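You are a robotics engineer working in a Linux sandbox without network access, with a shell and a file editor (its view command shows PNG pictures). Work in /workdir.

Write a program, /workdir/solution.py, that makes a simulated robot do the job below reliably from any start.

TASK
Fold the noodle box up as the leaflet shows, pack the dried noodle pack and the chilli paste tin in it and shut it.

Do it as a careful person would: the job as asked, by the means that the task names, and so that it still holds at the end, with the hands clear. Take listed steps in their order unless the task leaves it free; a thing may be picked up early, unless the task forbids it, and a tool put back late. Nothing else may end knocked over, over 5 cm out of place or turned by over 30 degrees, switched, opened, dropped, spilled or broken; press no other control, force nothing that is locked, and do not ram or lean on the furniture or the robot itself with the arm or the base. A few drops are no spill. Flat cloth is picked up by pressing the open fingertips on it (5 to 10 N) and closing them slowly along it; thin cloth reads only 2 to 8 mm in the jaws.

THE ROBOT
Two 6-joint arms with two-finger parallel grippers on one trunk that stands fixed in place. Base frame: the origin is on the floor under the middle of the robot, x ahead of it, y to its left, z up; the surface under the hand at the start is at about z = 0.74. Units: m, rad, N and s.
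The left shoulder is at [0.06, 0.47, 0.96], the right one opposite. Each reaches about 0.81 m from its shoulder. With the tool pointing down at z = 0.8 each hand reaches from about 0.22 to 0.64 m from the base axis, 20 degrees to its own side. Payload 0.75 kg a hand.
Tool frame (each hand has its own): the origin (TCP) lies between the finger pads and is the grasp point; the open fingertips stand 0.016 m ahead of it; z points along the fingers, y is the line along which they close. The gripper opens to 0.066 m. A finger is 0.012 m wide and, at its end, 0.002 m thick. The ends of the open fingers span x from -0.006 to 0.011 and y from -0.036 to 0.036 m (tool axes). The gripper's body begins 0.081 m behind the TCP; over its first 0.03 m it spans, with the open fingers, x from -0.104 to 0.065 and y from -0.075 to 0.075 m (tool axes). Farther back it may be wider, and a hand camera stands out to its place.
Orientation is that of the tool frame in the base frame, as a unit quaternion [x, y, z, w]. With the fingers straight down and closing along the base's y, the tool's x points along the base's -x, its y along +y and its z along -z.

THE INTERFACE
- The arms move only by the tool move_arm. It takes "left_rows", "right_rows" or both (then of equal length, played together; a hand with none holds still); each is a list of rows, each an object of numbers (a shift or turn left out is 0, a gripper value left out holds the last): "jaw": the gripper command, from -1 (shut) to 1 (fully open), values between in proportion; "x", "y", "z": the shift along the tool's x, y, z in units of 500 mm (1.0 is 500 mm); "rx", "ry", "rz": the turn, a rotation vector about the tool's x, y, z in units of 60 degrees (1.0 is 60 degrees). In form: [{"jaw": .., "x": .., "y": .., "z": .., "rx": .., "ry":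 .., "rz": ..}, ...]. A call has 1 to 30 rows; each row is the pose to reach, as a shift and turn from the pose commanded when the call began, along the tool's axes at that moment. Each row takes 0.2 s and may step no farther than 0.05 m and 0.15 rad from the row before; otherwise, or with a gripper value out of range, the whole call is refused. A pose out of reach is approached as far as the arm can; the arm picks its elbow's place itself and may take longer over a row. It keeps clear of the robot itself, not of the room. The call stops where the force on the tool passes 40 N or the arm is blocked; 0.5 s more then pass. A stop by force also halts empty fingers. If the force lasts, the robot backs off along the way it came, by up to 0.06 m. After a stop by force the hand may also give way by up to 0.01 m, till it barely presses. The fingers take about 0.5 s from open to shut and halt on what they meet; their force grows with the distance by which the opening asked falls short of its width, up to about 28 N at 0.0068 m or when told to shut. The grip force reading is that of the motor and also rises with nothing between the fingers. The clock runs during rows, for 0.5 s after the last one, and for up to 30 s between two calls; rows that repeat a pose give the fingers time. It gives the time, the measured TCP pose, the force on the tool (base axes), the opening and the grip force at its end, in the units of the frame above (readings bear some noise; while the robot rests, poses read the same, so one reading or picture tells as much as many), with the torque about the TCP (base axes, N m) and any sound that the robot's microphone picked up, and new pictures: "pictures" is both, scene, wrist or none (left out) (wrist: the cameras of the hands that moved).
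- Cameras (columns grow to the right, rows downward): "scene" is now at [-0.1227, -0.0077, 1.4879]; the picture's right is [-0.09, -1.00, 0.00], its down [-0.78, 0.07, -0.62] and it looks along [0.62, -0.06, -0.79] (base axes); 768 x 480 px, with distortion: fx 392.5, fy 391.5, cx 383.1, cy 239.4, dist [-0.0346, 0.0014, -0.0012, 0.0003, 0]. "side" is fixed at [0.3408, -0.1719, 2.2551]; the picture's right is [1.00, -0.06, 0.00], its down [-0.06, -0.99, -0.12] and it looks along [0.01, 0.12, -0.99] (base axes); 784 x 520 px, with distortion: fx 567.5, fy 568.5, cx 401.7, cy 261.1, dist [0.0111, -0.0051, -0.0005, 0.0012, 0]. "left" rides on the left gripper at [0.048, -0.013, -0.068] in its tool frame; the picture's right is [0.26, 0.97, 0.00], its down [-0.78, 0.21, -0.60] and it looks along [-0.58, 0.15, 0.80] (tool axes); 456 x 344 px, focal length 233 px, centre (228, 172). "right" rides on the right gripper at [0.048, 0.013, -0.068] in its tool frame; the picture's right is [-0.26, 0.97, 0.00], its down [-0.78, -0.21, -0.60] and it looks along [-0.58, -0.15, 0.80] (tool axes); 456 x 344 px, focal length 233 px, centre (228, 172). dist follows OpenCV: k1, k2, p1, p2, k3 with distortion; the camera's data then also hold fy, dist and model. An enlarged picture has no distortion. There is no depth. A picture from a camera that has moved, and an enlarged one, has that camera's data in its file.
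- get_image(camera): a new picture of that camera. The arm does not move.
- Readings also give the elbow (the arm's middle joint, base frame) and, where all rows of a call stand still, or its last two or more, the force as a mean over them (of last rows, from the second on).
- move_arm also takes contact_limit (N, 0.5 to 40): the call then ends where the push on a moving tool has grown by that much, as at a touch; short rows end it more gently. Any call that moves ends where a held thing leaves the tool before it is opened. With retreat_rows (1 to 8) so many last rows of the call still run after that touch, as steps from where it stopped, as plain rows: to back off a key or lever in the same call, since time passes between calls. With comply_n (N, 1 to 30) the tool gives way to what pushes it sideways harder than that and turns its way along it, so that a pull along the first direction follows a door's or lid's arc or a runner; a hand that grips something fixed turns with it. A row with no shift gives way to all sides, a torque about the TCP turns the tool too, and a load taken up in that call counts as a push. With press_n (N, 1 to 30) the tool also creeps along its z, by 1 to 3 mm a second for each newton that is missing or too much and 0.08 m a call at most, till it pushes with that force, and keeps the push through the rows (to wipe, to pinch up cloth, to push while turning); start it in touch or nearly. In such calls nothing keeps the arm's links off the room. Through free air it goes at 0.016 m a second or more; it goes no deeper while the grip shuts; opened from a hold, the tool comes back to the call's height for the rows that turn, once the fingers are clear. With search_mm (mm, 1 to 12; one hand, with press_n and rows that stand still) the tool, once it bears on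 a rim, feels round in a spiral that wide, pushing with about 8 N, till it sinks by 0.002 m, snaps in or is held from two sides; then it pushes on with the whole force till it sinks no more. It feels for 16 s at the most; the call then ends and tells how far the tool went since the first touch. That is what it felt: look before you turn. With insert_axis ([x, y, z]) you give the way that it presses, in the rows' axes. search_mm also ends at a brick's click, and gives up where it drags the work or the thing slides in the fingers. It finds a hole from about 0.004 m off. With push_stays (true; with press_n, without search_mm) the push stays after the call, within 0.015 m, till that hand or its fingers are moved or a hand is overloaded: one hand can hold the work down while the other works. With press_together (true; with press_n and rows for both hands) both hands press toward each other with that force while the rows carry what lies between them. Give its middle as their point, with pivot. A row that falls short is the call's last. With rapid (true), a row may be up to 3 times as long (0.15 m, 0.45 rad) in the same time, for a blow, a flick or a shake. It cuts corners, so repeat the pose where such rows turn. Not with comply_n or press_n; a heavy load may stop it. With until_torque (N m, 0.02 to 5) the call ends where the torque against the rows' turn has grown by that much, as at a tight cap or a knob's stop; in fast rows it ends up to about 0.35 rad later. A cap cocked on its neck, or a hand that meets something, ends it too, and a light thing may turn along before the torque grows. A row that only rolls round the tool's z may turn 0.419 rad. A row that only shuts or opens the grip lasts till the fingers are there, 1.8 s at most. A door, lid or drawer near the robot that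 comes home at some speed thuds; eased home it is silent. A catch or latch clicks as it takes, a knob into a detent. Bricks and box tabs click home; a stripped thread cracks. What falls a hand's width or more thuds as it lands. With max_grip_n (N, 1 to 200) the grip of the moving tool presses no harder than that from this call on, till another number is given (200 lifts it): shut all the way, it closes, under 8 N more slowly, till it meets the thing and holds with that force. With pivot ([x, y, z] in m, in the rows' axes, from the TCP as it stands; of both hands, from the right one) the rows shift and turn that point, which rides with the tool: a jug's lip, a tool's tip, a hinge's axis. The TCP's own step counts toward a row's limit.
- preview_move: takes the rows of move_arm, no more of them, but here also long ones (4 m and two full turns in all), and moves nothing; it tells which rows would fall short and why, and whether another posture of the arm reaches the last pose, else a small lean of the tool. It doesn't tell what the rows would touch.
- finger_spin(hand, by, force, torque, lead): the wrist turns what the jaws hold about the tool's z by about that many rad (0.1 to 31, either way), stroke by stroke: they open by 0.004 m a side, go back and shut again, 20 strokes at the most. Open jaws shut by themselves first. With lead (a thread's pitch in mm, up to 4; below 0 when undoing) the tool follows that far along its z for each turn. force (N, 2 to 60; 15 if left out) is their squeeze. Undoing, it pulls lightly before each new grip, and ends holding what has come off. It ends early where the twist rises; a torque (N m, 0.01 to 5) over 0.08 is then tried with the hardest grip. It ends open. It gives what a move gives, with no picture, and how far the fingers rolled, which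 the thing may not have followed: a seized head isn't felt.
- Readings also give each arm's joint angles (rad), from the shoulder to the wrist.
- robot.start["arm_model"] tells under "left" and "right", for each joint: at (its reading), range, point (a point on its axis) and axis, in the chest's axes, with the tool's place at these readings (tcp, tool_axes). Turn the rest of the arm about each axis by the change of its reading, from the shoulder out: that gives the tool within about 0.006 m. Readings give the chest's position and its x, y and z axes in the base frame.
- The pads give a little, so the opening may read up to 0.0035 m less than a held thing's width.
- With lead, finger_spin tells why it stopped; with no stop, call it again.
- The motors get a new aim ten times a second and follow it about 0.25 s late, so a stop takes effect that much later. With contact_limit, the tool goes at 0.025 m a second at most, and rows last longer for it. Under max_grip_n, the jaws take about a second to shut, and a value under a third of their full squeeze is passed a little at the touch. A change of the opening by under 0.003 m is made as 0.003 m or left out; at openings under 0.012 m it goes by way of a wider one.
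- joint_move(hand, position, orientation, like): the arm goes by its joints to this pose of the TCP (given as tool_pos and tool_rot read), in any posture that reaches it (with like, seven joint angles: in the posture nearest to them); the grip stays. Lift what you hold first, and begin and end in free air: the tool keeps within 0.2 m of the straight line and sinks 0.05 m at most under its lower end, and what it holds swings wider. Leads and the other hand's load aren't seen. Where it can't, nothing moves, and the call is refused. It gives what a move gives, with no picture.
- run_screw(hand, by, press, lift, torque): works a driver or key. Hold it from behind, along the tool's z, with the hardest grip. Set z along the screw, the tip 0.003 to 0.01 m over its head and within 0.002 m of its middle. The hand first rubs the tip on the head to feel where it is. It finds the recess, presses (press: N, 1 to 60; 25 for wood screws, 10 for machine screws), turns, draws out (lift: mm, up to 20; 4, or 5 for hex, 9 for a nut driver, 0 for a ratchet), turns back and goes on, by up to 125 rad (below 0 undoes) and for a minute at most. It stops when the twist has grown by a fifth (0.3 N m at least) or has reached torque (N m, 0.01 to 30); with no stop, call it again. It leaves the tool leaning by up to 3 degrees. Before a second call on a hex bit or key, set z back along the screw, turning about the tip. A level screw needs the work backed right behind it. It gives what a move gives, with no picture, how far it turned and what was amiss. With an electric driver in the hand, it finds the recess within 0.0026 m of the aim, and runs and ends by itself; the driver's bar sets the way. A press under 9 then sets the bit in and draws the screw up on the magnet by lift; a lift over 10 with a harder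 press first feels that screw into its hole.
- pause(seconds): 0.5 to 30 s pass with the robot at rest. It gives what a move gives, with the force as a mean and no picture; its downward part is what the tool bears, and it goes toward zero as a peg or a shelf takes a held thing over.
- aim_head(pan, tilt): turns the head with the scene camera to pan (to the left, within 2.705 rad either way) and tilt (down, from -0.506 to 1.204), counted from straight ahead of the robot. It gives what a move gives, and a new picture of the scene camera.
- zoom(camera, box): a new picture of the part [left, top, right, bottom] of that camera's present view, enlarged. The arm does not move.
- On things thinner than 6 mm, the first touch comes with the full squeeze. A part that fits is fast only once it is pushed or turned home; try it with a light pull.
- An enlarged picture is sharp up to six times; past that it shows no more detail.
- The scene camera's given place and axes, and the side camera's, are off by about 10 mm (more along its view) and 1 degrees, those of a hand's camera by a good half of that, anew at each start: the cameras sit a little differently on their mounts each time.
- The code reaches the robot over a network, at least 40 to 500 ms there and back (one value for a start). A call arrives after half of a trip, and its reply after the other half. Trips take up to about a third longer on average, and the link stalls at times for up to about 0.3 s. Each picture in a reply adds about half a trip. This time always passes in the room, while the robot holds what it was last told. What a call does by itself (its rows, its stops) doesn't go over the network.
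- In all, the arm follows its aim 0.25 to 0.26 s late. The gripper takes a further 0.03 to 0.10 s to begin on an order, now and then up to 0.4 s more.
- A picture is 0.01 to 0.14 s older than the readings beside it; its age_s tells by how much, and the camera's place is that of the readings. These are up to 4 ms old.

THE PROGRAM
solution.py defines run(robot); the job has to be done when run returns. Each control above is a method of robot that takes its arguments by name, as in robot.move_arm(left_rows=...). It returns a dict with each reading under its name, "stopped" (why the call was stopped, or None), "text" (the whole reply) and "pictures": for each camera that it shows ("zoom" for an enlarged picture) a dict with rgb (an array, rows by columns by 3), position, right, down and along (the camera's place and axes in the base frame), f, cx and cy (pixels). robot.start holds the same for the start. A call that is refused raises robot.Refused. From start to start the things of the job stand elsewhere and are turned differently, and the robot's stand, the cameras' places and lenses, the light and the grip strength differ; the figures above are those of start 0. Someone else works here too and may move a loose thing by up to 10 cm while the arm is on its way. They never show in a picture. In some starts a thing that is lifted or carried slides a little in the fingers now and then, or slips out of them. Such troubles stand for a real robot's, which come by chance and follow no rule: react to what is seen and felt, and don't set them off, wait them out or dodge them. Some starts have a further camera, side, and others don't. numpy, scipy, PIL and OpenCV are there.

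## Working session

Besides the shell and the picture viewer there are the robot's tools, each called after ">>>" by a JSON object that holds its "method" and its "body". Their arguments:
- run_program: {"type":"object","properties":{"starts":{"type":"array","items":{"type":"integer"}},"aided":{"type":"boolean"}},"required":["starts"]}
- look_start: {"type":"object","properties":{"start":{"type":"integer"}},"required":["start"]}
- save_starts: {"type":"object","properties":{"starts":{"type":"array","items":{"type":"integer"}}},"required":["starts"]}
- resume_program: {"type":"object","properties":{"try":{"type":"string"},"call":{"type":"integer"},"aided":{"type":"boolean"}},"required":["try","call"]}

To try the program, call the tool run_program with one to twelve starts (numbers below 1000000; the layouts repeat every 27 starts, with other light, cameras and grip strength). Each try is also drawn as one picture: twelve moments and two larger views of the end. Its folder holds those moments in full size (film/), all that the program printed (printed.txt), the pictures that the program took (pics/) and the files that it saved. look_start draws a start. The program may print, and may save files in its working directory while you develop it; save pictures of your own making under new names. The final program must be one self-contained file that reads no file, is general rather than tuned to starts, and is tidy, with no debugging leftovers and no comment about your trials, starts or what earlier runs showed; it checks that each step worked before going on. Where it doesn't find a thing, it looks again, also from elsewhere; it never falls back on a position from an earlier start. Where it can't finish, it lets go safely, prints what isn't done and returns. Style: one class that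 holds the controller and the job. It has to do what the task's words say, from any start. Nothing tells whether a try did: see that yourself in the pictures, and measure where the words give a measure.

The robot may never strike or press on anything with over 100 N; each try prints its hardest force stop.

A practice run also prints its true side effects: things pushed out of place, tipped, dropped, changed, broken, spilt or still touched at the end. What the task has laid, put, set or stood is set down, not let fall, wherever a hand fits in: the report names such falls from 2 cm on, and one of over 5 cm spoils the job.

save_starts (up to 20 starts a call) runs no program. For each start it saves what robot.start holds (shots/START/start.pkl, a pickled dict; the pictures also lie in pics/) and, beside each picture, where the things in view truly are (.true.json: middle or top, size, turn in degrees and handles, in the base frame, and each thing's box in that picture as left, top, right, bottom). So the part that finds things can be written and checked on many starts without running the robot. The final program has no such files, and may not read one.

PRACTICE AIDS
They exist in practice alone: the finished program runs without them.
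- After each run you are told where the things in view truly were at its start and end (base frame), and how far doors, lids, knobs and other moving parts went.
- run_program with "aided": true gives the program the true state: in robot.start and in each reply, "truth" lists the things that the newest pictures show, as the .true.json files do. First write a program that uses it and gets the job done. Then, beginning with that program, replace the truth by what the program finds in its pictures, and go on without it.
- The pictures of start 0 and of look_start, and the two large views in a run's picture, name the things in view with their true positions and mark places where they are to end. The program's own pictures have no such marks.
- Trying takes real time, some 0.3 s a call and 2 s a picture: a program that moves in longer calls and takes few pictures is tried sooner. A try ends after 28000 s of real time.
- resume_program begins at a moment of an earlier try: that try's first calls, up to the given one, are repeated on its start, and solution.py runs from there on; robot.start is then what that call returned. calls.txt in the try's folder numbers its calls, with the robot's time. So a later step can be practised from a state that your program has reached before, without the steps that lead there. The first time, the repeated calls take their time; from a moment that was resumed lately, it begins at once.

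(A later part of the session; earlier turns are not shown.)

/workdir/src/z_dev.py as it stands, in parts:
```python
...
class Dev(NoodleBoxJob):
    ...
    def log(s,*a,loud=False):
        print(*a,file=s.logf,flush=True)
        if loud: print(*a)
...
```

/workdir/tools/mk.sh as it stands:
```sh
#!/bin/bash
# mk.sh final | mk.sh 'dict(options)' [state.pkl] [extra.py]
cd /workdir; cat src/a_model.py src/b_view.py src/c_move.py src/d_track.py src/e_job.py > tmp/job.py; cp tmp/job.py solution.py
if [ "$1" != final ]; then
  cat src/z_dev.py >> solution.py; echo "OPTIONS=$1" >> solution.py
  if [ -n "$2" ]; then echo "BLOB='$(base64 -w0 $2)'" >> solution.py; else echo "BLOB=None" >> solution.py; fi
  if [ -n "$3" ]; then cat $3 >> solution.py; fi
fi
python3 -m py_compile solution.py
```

>>> {"method": "run_program", "body": {"starts": [135,138,139,132,123,121,130], "aided": true}}

```text
start 135: the program ran to its end; ended at 935 s after 397 calls; force stops 0; side effects: none; picture: runs/063_start135/film.png
truly, at the start (base frame, m): noodle box middle [0.349, 0.09, 0.741], turned 15.0 degrees; dried noodle pack middle [0.297, 0.449, 0.749], turned -4.0 degrees; noodle box inside top [0.348, 0.093, 0.742], turned 15.0 degrees; chilli paste tin middle [0.341, -0.455, 0.748], turned -50.0 degrees; noodle box inner wall middle [0.392, -0.066, 0.741], turned to -0.0 degrees (shut 90.0, open 0.0); noodle box wall top middle [0.383, -0.032, 0.741], turned to -0.0 degrees (shut 90.0, open 0.0); noodle box front wall middle [0.373, 0.001, 0.741], turned to -0.0 degrees (shut 90.0, open 0.0); noodle box right back ear middle [0.454, 0.197, 0.741], turned to 0.0 degrees (shut 90.0, open 0.0); noodle box left front ear middle [0.254, -0.025, 0.741],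 turned to -0.0 degrees (shut 90.0, open 0.0); noodle box right front ear middle [0.489, 0.039, 0.741], turned to -0.0 degrees (shut 90.0, open 0.0); noodle box lid middle [0.301, 0.268, 0.741], turned to 0.0 degrees (shut 90.0, open 0.0); noodle box lid tongue middle [0.282, 0.336, 0.741], turned to 0.0 degrees (shut 90.0, open 0.0); noodle box right side middle [0.467, 0.122, 0.741], turned to 0.0 degrees (shut 90.0, open 0.0); noodle box back wall middle [0.324, 0.181, 0.741], turned to -0.0 degrees (shut 90.0, open 0.0); noodle box left side middle [0.231, 0.058, 0.741], turned to 0.0 degrees (shut 90.0, open 0.0); leaflet middle [0.723, 0.014, 0.873], turned -94.0 degrees
truly, at the end (base frame, m): noodle box middle [0.401, -0.028, 0.741], turned 4.0 degrees; dried noodle pack middle [0.396, 0.005, 0.751], turned 3.0 degrees; noodle box inside top [0.401, -0.025, 0.742], turned 4.0 degrees; chilli paste tin middle [0.372, -0.056, 0.75], turned 42.0 degrees; noodle box wall top middle [0.404, -0.086, 0.803], turned to 91.0 degrees (shut 90.0, open 0.0); noodle box lid tongue middle [0.404, -0.085, 0.793], turned to 81.7 degrees (shut 90.0, open 0.0); noodle box left front ear middle [0.341, -0.09, 0.772], turned to 90.5 degrees (shut 90.0, open 0.0); noodle box front wall middle [0.405, -0.089, 0.772], turned to 89.1 degrees (shut 90.0, open 0.0); noodle box inner wall middle [0.404, -0.082, 0.772], turned to 90.2 degrees (shut 90.0, open 0.0); noodle box right front ear middle [0.468, -0.082, 0.772], turned to 89.5 degrees (shut 90.0, open 0.0)
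truly, parts that move: noodle box inner wall turns from 90 (shut) to 0 (open) degrees: -0 at the start, -0 to 98.7 on the way, 90.2 at the end; noodle box wall top turns from 90 (shut) to 0 (open) degrees: -0 at the start, -0 to 102 on the way, 91 at the end; noodle box front wall turns from 90 (shut) to 0 (open) degrees: -0 at the start, -0.1 to 90.4 on the way, 89.1 at the end; noodle box right back ear turns from 90 (shut) to 0 (open) degrees: 0 at the start, -8.1 to 147.5 on the way, 90 at the end; noodle box left front ear turns from 90 (shut) to 0 (open) degrees: -0 at the start, -6.4 to 149 on the way, 90.5 at the end; noodle box right front ear turns from 90 (shut) to 0 (open) degrees: -0 at the start, -18.4 to 149.9 on the way, 89.5 at the end; noodle box lid turns from 90 (shut) to 0 (open) degrees: 0 at the start, -0.1 to 89.8 on the way, 89.8 at the end; noodle box lid tongue turns from 90 (shut) to 0 (open) degrees: 0 at the start, 0 to 115.3 on the way, 81.7 at the end
[279] 7 BW=44 LID=1 TG=67
INJECT ('pack', 1, 'drop') [  2. 146. 179.]
While packing the noodles: a move was stopped: None
While drawing back: the box does not look as it should
While drawing back: the box does not look as it should
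While drawing back: the box does not look as it should
The box is folded, packed and shut.

start 138: the program ran to its end; ended at 936 s after 407 calls; force stops 0; side effects: none; picture: runs/063_start138/film.png
truly, at the start (base frame, m): noodle box middle [0.339, 0.032, 0.741], turned -146.0 degrees; dried noodle pack middle [0.392, 0.463, 0.749], turned -123.0 degrees; noodle box inside top [0.34, 0.029, 0.742], turned -146.0 degrees; chilli paste tin middle [0.333, -0.255, 0.748], turned 66.0 degrees; noodle box left front ear middle [0.391, 0.171, 0.741], turned to -0.0 degrees (shut 90.0, open 0.0); noodle box back wall middle [0.391, -0.046, 0.741], turned to -0.0 degrees (shut 90.0, open 0.0); noodle box right back ear middle [0.274, -0.103, 0.741], turned to 0.0 degrees (shut 90.0, open 0.0); noodle box lid middle [0.442, -0.121, 0.741], turned to 0.0 degrees (shut 90.0, open 0.0); noodle box right side middle [0.237, -0.037, 0.741], turned to 0.0 degrees (shut 90.0, open 0.0); noodle box left side middle [0.44, 0.1, 0.741], turned to 0.0 degrees (shut 90.0, open 0.0); noodle box inner wall middle [0.248, 0.166, 0.741], turned to -0.0 degrees (shut 90.0, open 0.0); noodle box wall top middle [0.267, 0.137, 0.741], turned to -0.0 degrees (shut 90.0, open 0.0); noodle box lid tongue middle [0.481, -0.179, 0.741], turned to 0.0 degrees (shut 90.0, open 0.0); noodle box left back ear middle [0.487, 0.042, 0.741], turned to 0.0 degrees (shut 90.0, open 0.0); noodle box front wall middle [0.287, 0.108, 0.741], turned to -0.0 degrees (shut 90.0, open 0.0); noodle box right front ear middle [0.189, 0.035, 0.741], turned to -0.0 degrees (shut 90.0, open 0.0)
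truly, at the end (base frame, m): noodle box middle [0.407, 0.024, 0.741], turned 178.0 degrees; dried noodle pack middle [0.403, -0.009, 0.751], turned 178.0 degrees; chilli paste tin middle [0.386, 0.05, 0.75], turned -68.0 degrees; noodle box wall top middle [0.409, 0.082, 0.803], turned to 89.3 degrees (shut 90.0, open 0.0); noodle box lid tongue middle [0.409, 0.082, 0.793], turned to 81.8 degrees (shut 90.0, open 0.0); noodle box right front ear middle [0.345, 0.085, 0.772], turned to 90.4 degrees (shut 90.0, open 0.0); noodle box front wall middle [0.409, 0.086, 0.772], turned to 89.1 degrees (shut 90.0, open 0.0); noodle box inner wall middle [0.409, 0.079, 0.773], turned to 91.9 degrees (shut 90.0, open 0.0); noodle box left front ear middle [0.473, 0.081, 0.772], turned to 90.3 degrees (shut 90.0, open 0.0)
truly, parts that move: noodle box left front ear turns from 90 (shut) to 0 (open) degrees: -0 at the start, -13.1 to 148.7 on the way, 90.3 at the end; noodle box back wall turns from 90 (shut) to 0 (open) degrees: -0 at the start, -0.7 to 90.5 on the way, 90.4 at the end; noodle box right back ear turns from 90 (shut) to 0 (open) degrees: 0 at the start, -0.2 to 143.3 on the way, 90.2 at the end; noodle box lid turns from 90 (shut) to 0 (open) degrees: 0 at the start, -0.2 to 89.7 on the way, 89.7 at the end; noodle box right side turns from 90 (shut) to 0 (open) degrees: 0 at the start, 0 to 143.8 on the way, 88.9 at the end; noodle box left side turns from 90 (shut) to 0 (open) degrees: 0 at the start, 0 to 147.5 on the way, 88.9 at the end; noodle box inner wall turns from 90 (shut) to 0 (open) degrees: -0 at the start, -0.1 to 93.6 on the way, 91.9 at the end; noodle box wall top turns from 90 (shut) to 0 (open) degrees: -0 at the start, -0 to 102.3 on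 the way, 89.3 at the end
[303] 7 BW=44 LID=1 TG=67
INJECT ('pack', 1, 'drop') [   4. -109.  101.]
While packing the noodles: a move was stopped: None
While packing the tin: the chilli paste tin is not where it was seen
The box is folded, packed and shut.

start 139: the program ran to its end; ended at 1044 s after 432 calls; force stops 0; side effects: none; picture: runs/063_start139/film.png
truly, at the start (base frame, m): noodle box middle [0.421, 0.048, 0.741], turned 146.0 degrees; dried noodle pack middle [0.385, 0.323, 0.749], turned -3.0 degrees; noodle box inside top [0.419, 0.045, 0.742], turned 146.0 degrees; chilli paste tin middle [0.517, -0.334, 0.748], turned 82.0 degrees; noodle box lid middle [0.319, -0.106, 0.741], turned to 0.0 degrees (shut 90.0, open 0.0); noodle box right side middle [0.319, 0.115, 0.741], turned to 0.0 degrees (shut 90.0, open 0.0); noodle box lid tongue middle [0.28, -0.165, 0.741], turned to 0.0 degrees (shut 90.0, open 0.0); noodle box right front ear middle [0.367, 0.187, 0.741], turned to -0.0 degrees (shut 90.0, open 0.0); noodle box back wall middle [0.369, -0.03, 0.741], turned to -0.0 degrees (shut 90.0, open 0.0); noodle box right back ear middle [0.272, 0.057, 0.741], turned to 0.0 degrees (shut 90.0, open 0.0); noodle box front wall middle [0.472, 0.125, 0.741], turned to -0.0 degrees (shut 90.0, open 0.0); noodle box left back ear middle [0.487, -0.086, 0.741], turned to 0.0 degrees (shut 90.0, open 0.0); noodle box wall top middle [0.491, 0.154, 0.741], turned to -0.0 degrees (shut 90.0, open 0.0); noodle box inner wall middle [0.51, 0.183, 0.741], turned to -0.0 degrees (shut 90.0, open 0.0); noodle box left side middle [0.523, -0.02, 0.741], turned to 0.0 degrees (shut 90.0, open 0.0); noodle box left front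 ear middle [0.57, 0.052, 0.741], turned to -0.0 degrees (shut 90.0, open 0.0)
truly, at the end (base frame, m): noodle box middle [0.404, 0.018, 0.741], turned 179.0 degrees; dried noodle pack middle [0.405, -0.015, 0.751], turned 180.0 degrees; noodle box inside top [0.404, 0.015, 0.742], turned 179.0 degrees; chilli paste tin middle [0.381, 0.041, 0.75], turned -160.0 degrees; noodle box wall top middle [0.405, 0.076, 0.803], turned to 90.3 degrees (shut 90.0, open 0.0); noodle box lid tongue middle [0.405, 0.076, 0.793], turned to 81.7 degrees (shut 90.0, open 0.0); noodle box right front ear middle [0.341, 0.077, 0.772], turned to 91.2 degrees (shut 90.0, open 0.0); noodle box front wall middle [0.405, 0.08, 0.772], turned to 89.1 degrees (shut 90.0, open 0.0); noodle box inner wall middle [0.405, 0.073, 0.772], turned to 90.9 degrees (shut 90.0, open 0.0); noodle box left front ear middle [0.469, 0.076, 0.772], turned to 91.2 degrees (shut 90.0, open 0.0)
truly, parts that move: noodle box lid turns from 90 (shut) to 0 (open) degrees: 0 at the start, -0.7 to 89.8 on the way, 89.8 at the end; noodle box right side turns from 90 (shut) to 0 (open) degrees: 0 at the start, 0 to 146.1 on the way, 89 at the end; noodle box lid tongue turns from 90 (shut) to 0 (open) degrees: 0 at the start, 0 to 115 on the way, 81.7 at the end; noodle box right front ear turns from 90 (shut) to 0 (open) degrees: -0 at the start, -10.3 to 148.9 on the way, 91.2 at the end; noodle box back wall turns from 90 (shut) to 0 (open) degrees: -0 at the start, -0.7 to 90.5 on the way, 90.4 at the end; noodle box right back ear turns from 90 (shut) to 0 (open) degrees: 0 at the start, -0.1 to 147.5 on the way, 90.3 at the end; noodle box front wall turns from 90 (shut) to 0 (open) degrees: -0 at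 the start, -0.1 to 90.4 on the way, 89.1 at the end; noodle box left back ear turns from 90 (shut) to 0 (open) degrees: 0 at the start, -0.5 to 150.6 on the way, 90.7 at the end
[307] 7 BW=44 LID=1 TG=67
INJECT ('tin', 1, 'drop') [  2. 121. 172.]
While packing the tin: a move was stopped: None
The box is folded, packed and shut.

start 132: the program ran to its end; ended at 887 s after 373 calls; force stops 0; side effects: none; picture: runs/063_start132/film.png
truly, at the start (base frame, m): noodle box middle [0.428, -0.071, 0.741], turned 169.0 degrees; dried noodle pack middle [0.372, 0.369, 0.749], turned -28.0 degrees; noodle box inside top [0.427, -0.074, 0.742], turned 169.0 degrees; chilli paste tin middle [0.507, -0.313, 0.748], turned 72.0 degrees; noodle box lid middle [0.393, -0.252, 0.741], turned to 0.0 degrees (shut 90.0, open 0.0); noodle box lid tongue middle [0.379, -0.321, 0.741], turned to 0.0 degrees (shut 90.0, open 0.0); noodle box right front ear middle [0.325, 0.037, 0.741], turned to -0.0 degrees (shut 90.0, open 0.0); noodle box back wall middle [0.41, -0.163, 0.741], turned to -0.0 degrees (shut 90.0, open 0.0); noodle box left back ear middle [0.54, -0.17, 0.741], turned to 0.0 degrees (shut 90.0, open 0.0); noodle box wall top middle [0.452, 0.054, 0.741], turned to -0.0 degrees (shut 90.0, open 0.0); noodle box inner wall middle [0.459, 0.087, 0.741], turned to -0.0 degrees (shut 90.0, open 0.0); noodle box front wall middle [0.446, 0.019, 0.741], turned to -0.0 degrees (shut 90.0, open 0.0); noodle box right side middle [0.308, -0.048, 0.741], turned to 0.0 degrees (shut 90.0, open 0.0); noodle box left side middle [0.548, -0.095, 0.741], turned to 0.0 degrees (shut 90.0, open 0.0); noodle box right back ear middle [0.287, -0.12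, 0.741], turned to 0.0 degrees (shut 90.0, open 0.0); noodle box left front ear middle [0.564, -0.01, 0.741], turned to -0.0 degrees (shut 90.0, open 0.0)
truly, at the end (base frame, m): noodle box middle [0.404, 0.02, 0.741], turned 179.0 degrees; dried noodle pack middle [0.404, -0.014, 0.751], turned 178.0 degrees; noodle box inside top [0.404, 0.017, 0.742], turned 179.0 degrees; chilli paste tin middle [0.381, 0.046, 0.75], turned 169.0 degrees; noodle box wall top middle [0.406, 0.078, 0.803], turned to 91.6 degrees (shut 90.0, open 0.0); noodle box lid tongue middle [0.406, 0.078, 0.793], turned to 81.5 degrees (shut 90.0, open 0.0); noodle box right front ear middle [0.342, 0.08, 0.772], turned to 89.7 degrees (shut 90.0, open 0.0); noodle box front wall middle [0.406, 0.082, 0.772], turned to 89.3 degrees (shut 90.0, open 0.0); noodle box inner wall middle [0.406, 0.074, 0.772], turned to 89.5 degrees (shut 90.0, open 0.0); noodle box left front ear middle [0.47, 0.077, 0.772], turned to 89.7 degrees (shut 90.0, open 0.0)
truly, parts that move: noodle box lid turns from 90 (shut) to 0 (open) degrees: 0 at the start, -0.1 to 90 on the way, 90 at the end; noodle box lid tongue turns from 90 (shut) to 0 (open) degrees: 0 at the start, 0 to 116.5 on the way, 81.5 at the end; noodle box right front ear turns from 90 (shut) to 0 (open) degrees: -0 at the start, -10.9 to 149.5 on the way, 89.7 at the end; noodle box back wall turns from 90 (shut) to 0 (open) degrees: -0 at the start, -1.2 to 90.5 on the way, 90.2 at the end; noodle box left back ear turns from 90 (shut) to 0 (open) degrees: 0 at the start, -0.8 to 151 on the way, 89.7 at the end; noodle box wall top turns from 90 (shut) to 0 (open) degrees: -0 at the start, -0 to 101.9 on the way, 91.6 at the end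; noodle box inner wall turns from 90 (shut) to 0 (open) degrees: -0 at the start, -0 to 103.6 on the way, 89.5 at the end; noodle box front wall turns from 90 (shut) to 0 (open) degrees: -0 at the start, -0.1 to 90.4 on the way, 89.3 at the end
While clearing the work place: the chilli paste tin is not where it was seen
INJECT ('raise_front', 9, 'stop') [  -7. -116.   55.]
While rolling the front wall over: a move was stopped: None
[310] 7 BW=43 LID=1 TG=68
The box is folded, packed and shut.

start 123: the program ran to its end; ended at 1179 s after 443 calls; force stops 0; side effects: none; picture: runs/063_start123/film.png
truly, at the start (base frame, m): noodle box middle [0.423, 0.042, 0.741], turned -169.0 degrees; dried noodle pack middle [0.34, 0.369, 0.749], turned -112.0 degrees; noodle box inside top [0.424, 0.039, 0.742], turned -169.0 degrees; chilli paste tin middle [0.322, -0.342, 0.748], turned 21.0 degrees; noodle box right back ear middle [0.311, -0.056, 0.741], turned to 0.0 degrees (shut 90.0, open 0.0); noodle box lid middle [0.459, -0.139, 0.741], turned to 0.0 degrees (shut 90.0, open 0.0); noodle box back wall middle [0.442, -0.05, 0.741], turned to -0.0 degrees (shut 90.0, open 0.0); noodle box right side middle [0.304, 0.018, 0.741], turned to 0.0 degrees (shut 90.0, open 0.0); noodle box lid tongue middle [0.473, -0.208, 0.741], turned to 0.0 degrees (shut 90.0, open 0.0); noodle box right front ear middle [0.287, 0.103, 0.741], turned to -0.0 degrees (shut 90.0, open 0.0); noodle box wall top middle [0.399, 0.167, 0.741], turned to -0.0 degrees (shut 90.0, open 0.0); noodle box front wall middle [0.406, 0.132, 0.741], turned to -0.0 degrees (shut 90.0, open 0.0); noodle box inner wall middle [0.392, 0.201, 0.741], turned to -0.0 degrees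 (shut 90.0, open 0.0); noodle box left back ear middle [0.564, -0.007, 0.741], turned to 0.0 degrees (shut 90.0, open 0.0); noodle box left front ear middle [0.526, 0.15, 0.741], turned to -0.0 degrees (shut 90.0, open 0.0); noodle box left side middle [0.543, 0.065, 0.741], turned to 0.0 degrees (shut 90.0, open 0.0)
truly, at the end (base frame, m): noodle box middle [0.412, 0.022, 0.741], turned 179.0 degrees; dried noodle pack middle [0.413, -0.011, 0.751], turned 179.0 degrees; noodle box inside top [0.412, 0.019, 0.742], turned 179.0 degrees; chilli paste tin middle [0.387, 0.047, 0.75], turned -85.0 degrees; noodle box wall top middle [0.413, 0.08, 0.803], turned to 89.7 degrees (shut 90.0, open 0.0); noodle box lid tongue middle [0.413, 0.08, 0.793], turned to 81.7 degrees (shut 90.0, open 0.0); noodle box right front ear middle [0.349, 0.082, 0.772], turned to 89.5 degrees (shut 90.0, open 0.0); noodle box front wall middle [0.413, 0.083, 0.772], turned to 89.2 degrees (shut 90.0, open 0.0); noodle box inner wall middle [0.413, 0.076, 0.772], turned to 91.5 degrees (shut 90.0, open 0.0); noodle box left front ear middle [0.477, 0.08, 0.772], turned to 89.5 degrees (shut 90.0, open 0.0); noodle box right back ear middle [0.336, -0.036, 0.779], turned to 89.8 degrees (shut 90.0, open 0.0)
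truly, parts that move: noodle box right back ear turns from 90 (shut) to 0 (open) degrees: 0 at the start, 0 to 144.4 on the way, 89.8 at the end; noodle box lid turns from 90 (shut) to 0 (open) degrees: 0 at the start, -0.4 to 89.8 on the way, 89.8 at the end; noodle box back wall turns from 90 (shut) to 0 (open) degrees: -0 at the start, -1.1 to 90.4 on the way, 90.3 at the end; noodle box right side turns from 90 (shut) to 0 (open) degrees: 0 at the start, 0 to 146.1 on the way, 89 at the end; noodle box lid tongue turns from 90 (shut) to 0 (open) degrees: 0 at the start, 0 to 115.2 on the way, 81.7 at the end; noodle box right front ear turns from 90 (shut) to 0 (open) degrees: -0 at the start, -10.3 to 148.7 on the way, 89.5 at the end; noodle box wall top turns from 90 (shut) to 0 (open) degrees: -0 at the start, -0 to 100.5 on the way, 89.7 at the end; noodle box front wall turns from 90 (shut) to 0 (open) degrees: -0 at the start, -0.1 to 90.4 on the way, 89.2 at the end
INJECT ('raise_front', 4, 'stop') [ -10. -130.   53.]
While rolling the front wall over: a move was stopped: None
[336] 7 BW=43 LID=1 TG=67
INJECT ('pack', 1, 'drop') [ -1. -82. 101.]
While packing the noodles: a move was stopped: None
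While packing the tin: a move was stopped: stopped in row 8 (right hand): the held thing left the tool; the commanded pose is now the measured one
The box is folded, packed and shut.

start 121: the program ran to its end; ended at 1043 s after 446 calls; force stops 0; side effects: none; picture: runs/063_start121/film.png
truly, at the start (base frame, m): noodle box middle [0.374, -0.02, 0.741], turned 148.0 degrees; dried noodle pack middle [0.47, 0.297, 0.749], turned 125.0 degrees; noodle box inside top [0.373, -0.023, 0.742], turned 148.0 degrees; chilli paste tin middle [0.509, -0.357, 0.748], turned 71.0 degrees; noodle box right front ear middle [0.317, 0.117, 0.741], turned to -0.0 degrees (shut 90.0, open 0.0); noodle box right side middle [0.271, 0.045, 0.741], turned to 0.0 degrees (shut 90.0, open 0.0); noodle box front wall middle [0.424, 0.058, 0.741], turned to -0.0 degrees (shut 90.0, open 0.0); noodle box wall top middle [0.442, 0.087, 0.741], turned to -0.0 degrees (shut 90.0, open 0.0); noodle box inner wall middle [0.461, 0.117, 0.741], turned to -0.0 degrees (shut 90.0, open 0.0); noodle box right back ear middle [0.225, -0.015, 0.741], turned to 0.0 degrees (shut 90.0, open 0.0); noodle box back wall middle [0.325, -0.1, 0.741], turned to -0.0 degrees (shut 90.0, open 0.0); noodle box lid middle [0.276, -0.176, 0.741], turned to 0.0 degrees (shut 90.0, open 0.0); noodle box lid tongue middle [0.239, -0.236, 0.741], turned to 0.0 degrees (shut 90.0, open 0.0); noodle box left front ear middle [0.523, -0.012, 0.741], turned to -0.0 degrees (shut 90.0, open 0.0); noodle box left side middle [0.478, -0.085, 0.741], turned to 0.0 degrees (shut 90.0, open 0.0); noodle box left back ear middle [0.444, -0.152, 0.741], turned to 0.0 degrees (shut 90.0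, open 0.0)
truly, at the end (base frame, m): noodle box middle [0.406, 0.011, 0.741], turned 177.0 degrees; dried noodle pack middle [0.407, -0.024, 0.751], turned -2.0 degrees; noodle box inside top [0.406, 0.008, 0.742], turned 177.0 degrees; chilli paste tin middle [0.384, 0.038, 0.75], turned -34.0 degrees; noodle box lid middle [0.402, -0.069, 0.844], turned to 62.8 degrees (shut 90.0, open 0.0); noodle box lid tongue middle [0.404, -0.041, 0.909], turned to 6.9 degrees (shut 90.0, open 0.0); noodle box wall top middle [0.409, 0.07, 0.803], turned to 92.5 degrees (shut 90.0, open 0.0); noodle box right front ear middle [0.345, 0.073, 0.772], turned to 90.0 degrees (shut 90.0, open 0.0); noodle box front wall middle [0.409, 0.073, 0.772], turned to 88.2 degrees (shut 90.0, open 0.0); noodle box back wall middle [0.402, -0.071, 0.766], turned to 49.7 degrees (shut 90.0, open 0.0); noodle box inner wall middle [0.409, 0.066, 0.772], turned to 88.3 degrees (shut 90.0, open 0.0); noodle box right back ear middle [0.328, -0.046, 0.779], turned to 83.3 degrees (shut 90.0, open 0.0)
truly, parts that move: noodle box right front ear turns from 90 (shut) to 0 (open) degrees: -0 at the start, -9.8 to 149.2 on the way, 90 at the end; noodle box right side turns from 90 (shut) to 0 (open) degrees: 0 at the start, 0 to 145.8 on the way, 89.3 at the end; noodle box front wall turns from 90 (shut) to 0 (open) degrees: -0 at the start, -0.1 to 90.4 on the way, 88.2 at the end; noodle box wall top turns from 90 (shut) to 0 (open) degrees: -0 at the start, -0 to 101.3 on the way, 92.5 at the end; noodle box inner wall turns from 90 (shut) to 0 (open) degrees: -0 at the start, -0.1 to 102.4 on the way, 88.3 at the end; noodle box right back ear turns from 90 (shut) to 0 (open) degrees: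 0 at the start, -6.3 to 141.9 on the way, 83.3 at the end; noodle box back wall turns from 90 (shut) to 0 (open) degrees: -0 at the start, -0.9 to 90.4 on the way, 49.7 at the end; noodle box lid turns from 90 (shut) to 0 (open) degrees: 0 at the start, -0.2 to 104.5 on the way, 62.8 at the end
While clearing the work place: a move was stopped: stopped in row 11 (left hand): the held thing left the tool; the commanded pose is now the measured one
[313] 7 BW=43 LID=1 TG=67
INJECT badtuck
While shutting the lid: the lid does not stay shut
While shutting the lid: the lid does not stay shut
While shutting the lid: the lid does not stay shut
While shutting the lid: the lid does not stay shut
Not done: shutting the lid

start 130: the program ran to its end; ended at 975 s after 441 calls; force stops 0; side effects: none; picture: runs/063_start130/film.png
truly, at the start (base frame, m): noodle box middle [0.35, 0.145, 0.741], turned -28.0 degrees; dried noodle pack middle [0.299, 0.369, 0.749], turned -98.0 degrees; noodle box inside top [0.352, 0.148, 0.742], turned -28.0 degrees; chilli paste tin middle [0.358, -0.347, 0.748], turned -77.0 degrees; noodle box lid middle [0.437, 0.308, 0.741], turned to 0.0 degrees (shut 90.0, open 0.0); noodle box lid tongue middle [0.47, 0.37, 0.741], turned to 0.0 degrees (shut 90.0, open 0.0); noodle box back wall middle [0.394, 0.228, 0.741], turned to -0.0 degrees (shut 90.0, open 0.0); noodle box left back ear middle [0.272, 0.272, 0.741], turned to 0.0 degrees (shut 90.0, open 0.0); noodle box right back ear middle [0.499, 0.151, 0.741], turned to 0.0 degrees (shut 90.0, open 0.0); noodle box left side middle [0.243, 0.203, 0.741], turned to 0.0 degrees (shut 90.0, open 0.0); noodle box inner wall middle [0.274, 0.003, 0.741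], turned to -0.0 degrees (shut 90.0, open 0.0); noodle box wall top middle [0.29, 0.033, 0.741], turned to -0.0 degrees (shut 90.0, open 0.0); noodle box right side middle [0.458, 0.088, 0.741], turned to 0.0 degrees (shut 90.0, open 0.0); noodle box front wall middle [0.307, 0.064, 0.741], turned to -0.0 degrees (shut 90.0, open 0.0); noodle box right front ear middle [0.417, 0.012, 0.741], turned to -0.0 degrees (shut 90.0, open 0.0); noodle box left front ear middle [0.202, 0.127, 0.741], turned to -0.0 degrees (shut 90.0, open 0.0)
truly, at the end (base frame, m): noodle box middle [0.415, -0.016, 0.741], turned 4.0 degrees; dried noodle pack middle [0.413, 0.017, 0.751], turned 4.0 degrees; chilli paste tin middle [0.391, -0.043, 0.75], turned -10.0 degrees; noodle box wall top middle [0.419, -0.073, 0.803], turned to 90.9 degrees (shut 90.0, open 0.0); noodle box left front ear middle [0.355, -0.078, 0.772], turned to 90.1 degrees (shut 90.0, open 0.0); noodle box lid tongue middle [0.419, -0.073, 0.793], turned to 81.6 degrees (shut 90.0, open 0.0); noodle box front wall middle [0.419, -0.077, 0.772], turned to 89.1 degrees (shut 90.0, open 0.0); noodle box inner wall middle [0.419, -0.07, 0.772], turned to 90.2 degrees (shut 90.0, open 0.0); noodle box left back ear middle [0.336, 0.038, 0.779], turned to 90.0 degrees (shut 90.0, open 0.0)
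truly, parts that move: noodle box lid turns from 90 (shut) to 0 (open) degrees: 0 at the start, -0.6 to 89.8 on the way, 89.8 at the end; noodle box lid tongue turns from 90 (shut) to 0 (open) degrees: 0 at the start, 0 to 115.1 on the way, 81.6 at the end; noodle box back wall turns from 90 (shut) to 0 (open) degrees: -0 at the start, -0.9 to 90.4 on the way, 90.4 at the end; noodle box left back ear turns from 90 (shut) to 0 (open) degrees: 0 at the start, -1.2 to 146.1 on the way, 90 at the end; noodle box right back ear turns from 90 (shut) to 0 (open) degrees: 0 at the start, -0.2 to 151.2 on the way, 90 at the end; noodle box left side turns from 90 (shut) to 0 (open) degrees: 0 at the start, 0 to 145.1 on the way, 89.1 at the end; noodle box inner wall turns from 90 (shut) to 0 (open) degrees: -0 at the start, -0 to 99.5 on the way, 90.2 at the end; noodle box wall top turns from 90 (shut) to 0 (open) degrees: -0 at the start, -0.3 to 101.9 on the way, 90.9 at the end
INJECT ('raise_front', 2, 'stop') [ -10. -147.   42.]
While rolling the front wall over: a move was stopped: None
[328] 7 BW=43 LID=0 TG=67
INJECT ('pack', 1, 'drop') [  2. 100. 161.]
While packing the noodles: a move was stopped: None
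While drawing back: the box does not look as it should
While drawing back: the box does not look as it should
While drawing back: the box does not look as it should
The box is folded, packed and shut.
```

```bash
cd /workdir; grep -B6 -A12 "TXT.*left hand): the held" runs/063_start121/log.txt | head -24 | cut -c1-150; echo ....; grep -B5 -A9 "TXT.*row 8 (right hand): the held" runs/063_start123/log.txt | tail -15 | cut -c1-150; echo; grep -h " held \[" runs/063_*/log.txt | sed 's/.*close \(.\).*held/\1/' | tr '\n' ' '
```

```text
[86] close dried noodle pack at [  88. -319.] err [-0.8  0.1] 0.1 z 0.749 tilt 0 
[87] pick_up:1423 l 90 -320 34.7 e 2 -2 -1 g66 |box -0 0 -0.0  F 4 3
[88] pick_up:1423 l 88 -320 30.7 e 1 -2 -0 g66 |box -0 0 -0.0  F 8 4
[89] close dried noodle pack at [  88. -319.] err [-0.6 -0. ] -0.2 z 0.749 tilt 0 
[90] pick_up:1428 l 89 -318 6.1 e 1 -1 -0 g66 |box -0 0 -0.0  F 3 2
[91] pick_up:1429 l 89 -318 5.0 e 2 -1 -1 g46 |box -0 0 -0.0  F 7 3
   TXT 92 stopped in row 11 (left hand): the held thing left the tool; the commanded pose is now the measured one
[92] carry:1445 l 174 -381 35.6 e 0 0 0 g0 |box -0 0 -0.0  F 2 2
RECOVER a move was stopped: stopped in row 11 (left hand): the held thing left the tool; the commanded pose is now the measured one
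[93] withdraw:618 l 173 -381 75.0 e -0 0 -1 g10 |box -0 0 -0.0  F 5 1
[94] withdraw:620 l 174 -380 129.5 e 0 1 -0 g10 |box -0 0 -0.0  F 5 2
[96] OBS recover:1569 0.2s err -0.0 0.3 -0.0  moved 0 q1.00
[96] STAGE 1 clearing the work place
[97] OBS clear_work_place:1501 0.3s err -0.0 0.3 -0.0  moved 0 q1.00
[98] find dried noodle pack at [ 130. -357.] err [6.1 3.2] 0.5 z 0.749 tilt 0
[99] pick_up:1413 l 132 -355 79.7 e 2 1 -1 g66 |box -0 0 -0.0  F 4 1
[100] close dried noodle pack at [ 134. -351.] err [-0.7  0.4] 0.3 z 0.749 tilt 0 
[101] pick_up:1423 l 136 -350 35.2 e 2 1 -1 g66 |box -0 0 -0.0  F 3 1
[102] pick_up:1423 l 134 -350 30.6 e 1 1 -0 g66 |box -0 0 -0.0  F 8 0
--
[270] roll_front:1179 l -5 -164 61.2 e -0 -1 -0 g59 |box -0 0 -0.1  F 3 20
[271] roll_front:1181 l -8 -87 63.8 e -2 -1 3 g59 |box -0 0 -0.1 FW=73 WT=60 IW=8 F 9 19
[272] roll_front:1181 l -8 -52 62.5 e -3 -2 1 g59 |box -0 0 -0.1 F-=90 F+=92 FW=90 F 9 20
[273] roll_front:1181 l -9 -38 63.7 e -3 -2 2 g59 |box -0 0 -0.1 WT=65 IW=10 F 9 20
....
[396] pick_up:1423 r -19 463 32.2 e 3 0 -2 g66 |box -0 0 0.1  F 3 4
[397] pick_up:1423 r -18 463 27.7 e 3 1 -2 g66 |box -0 0 0.1  F 3 3
[398] close chilli paste tin at [-11. 462.] err [-2.3  0. ] 0.0 z 0.748 tilt 0 
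[399] pick_up:1428 r -11 464 5.8 e 3 2 -2 g66 |box -0 0 0.1  F 2 4
[400] pick_up:1429 r -10 464 4.8 e 4 1 -3 g52 |box -0 0 0.1  F 3 8
   TXT 401 stopped in row 8 (right hand): the held thing left the tool; the commanded pose is now the measured one
[401] carry:1445 r -12 463 146.9 e 0 0 0 g29 |box -0 0 0.1  F 2 2
RECOVER a move was stopped: stopped in row 8 (right hand): the held thing left the tool; the commanded pose is now the measured one
[402] withdraw:618 r -25 463 183.8 e 1 0 -0 g38 |box -0 0 0.1  F 1 6
[403] withdraw:620 r -25 463 184.2 e 1 0 -0 g38 |box -0 0 0.1  F 2 6
[405] OBS recover:1569 1.6s err -0.3 0.4 0.1 BW=42(42) LID=1(1) moved 0 q0.88
[405] STAGE 9 packing the tin
[406] find chilli paste tin at [-16. 458.] err [-0.1  0.9] -0.0 z 0.748 tilt 0
[407] find dried noodle pack at [-10.  33.] err [ 7.9 -0. ] 0.2 z 0.751 tilt 0
[408] find chilli paste tin at [-16. 458.] err [-0.1  0.9] -0.0 z 0.748 tilt 0

d [2. 0.] c [2. 0.] d [-4.  0.] c [-1. -1.] d [0. 0.] c [0. 0.] d [-2. -1.] c [-0. -3.] d [3. 1.] d [2. 1.] d [-1.  0.] c [-0.  2.] d [-3. -0.] c [0. 1.] d [2. 1.] d [-0.  0.] c [5. 7.] c [3. 0.] d [1. 1.] c [-0. -1.] d [ 3. -0.] c [ 4. -1.] d [-1. -1.] c [ 5. -1.] c [-3. -3.] 
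```

```bash
cd /workdir; awk '/STAGE 10/{f=1} f' runs/063_start121/log.txt | cut -c1-160 | head -36;  awk '/STAGE 10/{f=1} f' runs/063_start132/log.txt | cut -c1-160 | sed -n '6,12p'
```

```text
[359] STAGE 10 shutting the lid
[360] tuck_tongue:1288 l -9 -153 120.3 e 3 -1 -2 g30 r -1 280 117.7 e -1 0 -2 g10 |box -0 1 -0.0  F 10 5
[361] OBS check_unmoved:871 1.0s err -0.4 0.7 -0.0  moved 0 q0.89
[362] tuck_tongue:1290 l -11 -116 48.4 e 1 -0 -2 g30 |box -0 1 -0.0  F 11 5
[363] tuck_tongue:1291 r 1 209 79.7 e 1 1 -2 g10 |box -0 1 -0.0  F 10 6
[365] tuck_tongue:1292 r -1 -14 94.2 e -1 4 -5 g9 |box 1 -25 0.9 B-=90 B+=90 BW=90 LID=63 F 6 9
[366] OBS tuck_tongue:1296 0.6s err 0.0 0.5 0.1 LID=64(64) moved 26 q0.92
[367] tuck_tongue:1297 l -9 -105 59.9 e 3 5 -1 g30 r -2 11 94.0 e -1 4 -5 g10 |box 0 -0 0.1  F 8 8
[368] tuck_tongue:1299 r -1 -21 72.9 e -1 4 -3 g9 |box 1 -24 1.9 LID=88 TG=31 F 7 10
[369] tuck_tongue:1300 l -10 -183 98.8 e 3 -1 -4 g30 |box 1 -24 1.9 TG=25 F 10 10
[370] press_lid:1308 l 13 -130 108.1 e 1 -0 -2 g0 |box 1 -24 2.0 TG=21 F 3 9
[371] OBS press_lid:1309 0.6s err -0.1 -14.7 -0.0 LID=89(89) moved 10 q0.62
[372] press_lid:1310 l 16 -38 72.4 e 4 0 2 g0 |box -0 -15 -0.0 LID=90 TG=9 F 22 8
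[373] leave_lid:1317 r 0 267 209.5 e 0 -1 -2 g10 |box -0 -15 -0.0  F 21 9
[374] press_lid:1312 l 14 -129 108.2 e 2 1 -2 g0 |box -0 -15 -0.0 B-=84 B+=83 BW=48 LID=52 TG=38 F 9 8
[375] rest:604 l 63 -364 261.0 e 1 -0 1 g0 r 98 475 260.4 e -0 0 0 g10 |box -0 -15 -0.0  F 4 6
[377] close dried noodle pack at [-4. 20.] err [1.4 0.6] -0.1 z 0.751 tilt 0 
[378] OBS is_shut:1322 1.4s err -0.2 -0.3 -0.0 BW=49(48) LID=51(52) moved 14 q0.87
RECOVER the lid does not stay shut
[379] OBS recover:1569 1.5s err -0.2 -0.1 -0.0  moved 0 q0.88
[379] STAGE 10 shutting the lid
[380] take_wall:939 l -3 -58 108.6 e 2 -1 -2 g40 |box -0 -0 -0.0  F 8 3
[381] OBS check_unmoved:871 1.3s err -0.1 -0.2 0.0  moved 0 q0.87
[382] take_wall:941 l -4 -58 20.5 e 1 -1 -2 g26 |box -0 -0 0.0  F 4 3
[383] slide_tray:953 l -5 -59 20.5 e 0 -2 -2 g8 |box -2 -0 0.4 FW=89 F 11 3
[384] leave_wall:944 l -4 -56 117.2 e 2 1 -4 g40 |box -2 -0 0.6  F 5 3
[385] rest:604 l 83 -392 259.7 e 3 3 -0 g40 |box -2 -0 0.6  F 4 2
[386] OBS bring_to:892 1.6s err -0.2 0.8 0.0  moved 2 q0.87
[387] tuck_tongue:1288 l -9 -108 120.2 e 3 -1 -2 g30 r 0 123 224.5 e 0 -1 -2 g10 |box -0 1 0.0  F 10 7
[388] OBS check_unmoved:871 1.9s err -0.2 0.8 0.0  moved 0 q0.89
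[389] tuck_tongue:1290 l -10 -71 48.5 e 2 -1 -2 g30 |box -0 1 0.0  F 12 5
[390] tuck_tongue:1291 r 1 119 103.8 e 1 2 -3 g10 |box -0 2 -0.1  F 11 3
[392] tuck_tongue:1292 r -2 -13 93.9 e -2 5 -6 g10 |box -0 2 0.0 BW=82 LID=82 TG=4.9 F 8 10
[393] OBS tuck_tongue:1296 0.7s err 0.2 0.7 0.0 LID=73(82) moved 1 q0.79
[394] tuck_tongue:1297 l -11 -66 58.9 e 1 -1 -2 g30 r -0 -16 94.0 e -1 3 -5 g10 |box -1 2 -0.6 BW=76 LID=90 TG=26 F 13 8
[395] tuck_tongue:1299 r 1 -20 68.4 e 1 4 -7 g9 |box 0 4 -0.6 BW=77 LID=104 TG=-45 F 10 9
[360] tuck_tongue:1292 r -2 -13 94.0 e -2 6 -5 g11 |box 0 1 0.0 B+=90 BW=90 LID=72 TG=74 F 7 11
[361] OBS tuck_tongue:1296 0.5s err 0.9 0.6 0.2 LID=73(72) moved 1 q0.90
[362] tuck_tongue:1297 l -12 -65 59.4 e 0 0 -1 g30 r -2 -14 93.8 e -2 5 -6 g11 |box 1 2 -0.7 TG=89 F 12 8
[363] tuck_tongue:1299 r -1 -22 73.2 e -1 3 -3 g10 |box 1 4 -1.0 LID=88 TG=83 F 10 10
[364] tuck_tongue:1300 l -11 -136 100.0 e 1 1 -3 g30 |box 1 4 -1.0 B-=90 F 10 10
[365] press_lid:1308 l 13 -129 109.5 e 1 1 -0 g0 |box 1 4 -1.0 IW=94 F 7 9
[366] OBS press_lid:1309 0.7s err 0.8 0.8 0.2 LID=89(89) moved 3 q0.86
```

```bash
cd /workdir; cp -r src dev/src_063; tools/mk.sh 'dict(use_truth=False)'; cat > tools/anom.py <<'E'
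"""anom.py run : prints only what is unusual in the logs."""
import glob,re,sys
import numpy as np
for d in sorted(glob.glob(f'runs/{sys.argv[1]}_start*')):
    out=[]; Q=[]; F=0; tries=0
    for l in open(d+'/log.txt'):
        m=re.search(r'\[(\d+)\] OBS (\w+):\d+ .*err (\S+) (\S+) (\S+) (.*) moved (\d+) q(\S+)',l)
        if m:
            e=np.abs([float(m[i]) for i in(3,4,5)]); q=float(m[8]); Q.append(q); tries+=m[2]=='lift_near_side'
            A=[(a,int(b),int(c)) for a,b,c in re.findall(r'(\S+)=(\S+)\((\S+)\)',m[6])]
            if e[:2].max()>2.5 or e[2]>1.3 or q<0.72 or any(abs(b-c)>(5 if a not in('WT','IW') and m[2]!='press_lid' else 14) for a,b,c in A): out.append(l.strip()[:110])
        if 'OBS FAILED' in l or 'RECOVER' in l: out.append(l.strip()[:110])
        m=re.search(r'(find|close) (\w+).* err \[\s*(\S+)\s+([^\s\]]+)\s*\] (\S+)',l)
        if m and 'held' not in l and (max(abs(float(m[3])),abs(float(m[4])))>(14 if m[1]=='find' else 5) or abs(float(m[5]))>6): out.append(l.strip()[:110])
        m=re.search(r'held \[\s*(\S+)\s+([^\s\]]+)',l)
        if m and max(abs(float(m[1])),abs(float(m[2])))>6: out.append(l.strip()[:120])
        m=re.search(r' F (\d+) (\d+)$',l)
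        if m: F=max(F,int(m[1]),int(m[2]))
    print(d[-3:],'qmin',min(Q),'F',F,'prise',tries); [print('    ',o) for o in out[:8]]
E
python3 tools/anom.py 060 | head -40
```

```text
t58 qmin 0.86 F 22 prise 1
t60 qmin 0.92 F 21 prise 1
     [84] find dried noodle pack at [0.381 0.408 1.391] err [15.6  3.4] -0.6 z 0.749 tilt 0
t62 qmin 0.83 F 22 prise 4
t64 qmin 0.87 F 21 prise 1
t65 qmin 0.85 F 23 prise 4
     RECOVER the chilli paste tin has been moved
t66 qmin 0.85 F 22 prise 1
     [304] find dried noodle pack at [0.537 0.368 2.356] err [24.2 -7.6] 3.7 z 0.749 tilt 0
t67 qmin 0.82 F 30 prise 1
t68 qmin 0.87 F 25 prise 1
     RECOVER the dried noodle pack has been moved
     RECOVER the dried noodle pack has been moved
     RECOVER the dried noodle pack has been moved
     RECOVER the dried noodle pack has been moved
t69 qmin 0.85 F 25 prise 2
t72 qmin 0.8 F 22 prise 1
t73 qmin 0.81 F 22 prise 1
     [284] find dried noodle pack at [0.497 0.381 2.159] err [ 4.1 23.6] 0.3 z 0.749 tilt 0
t74 qmin 0.82 F 23 prise 1
```

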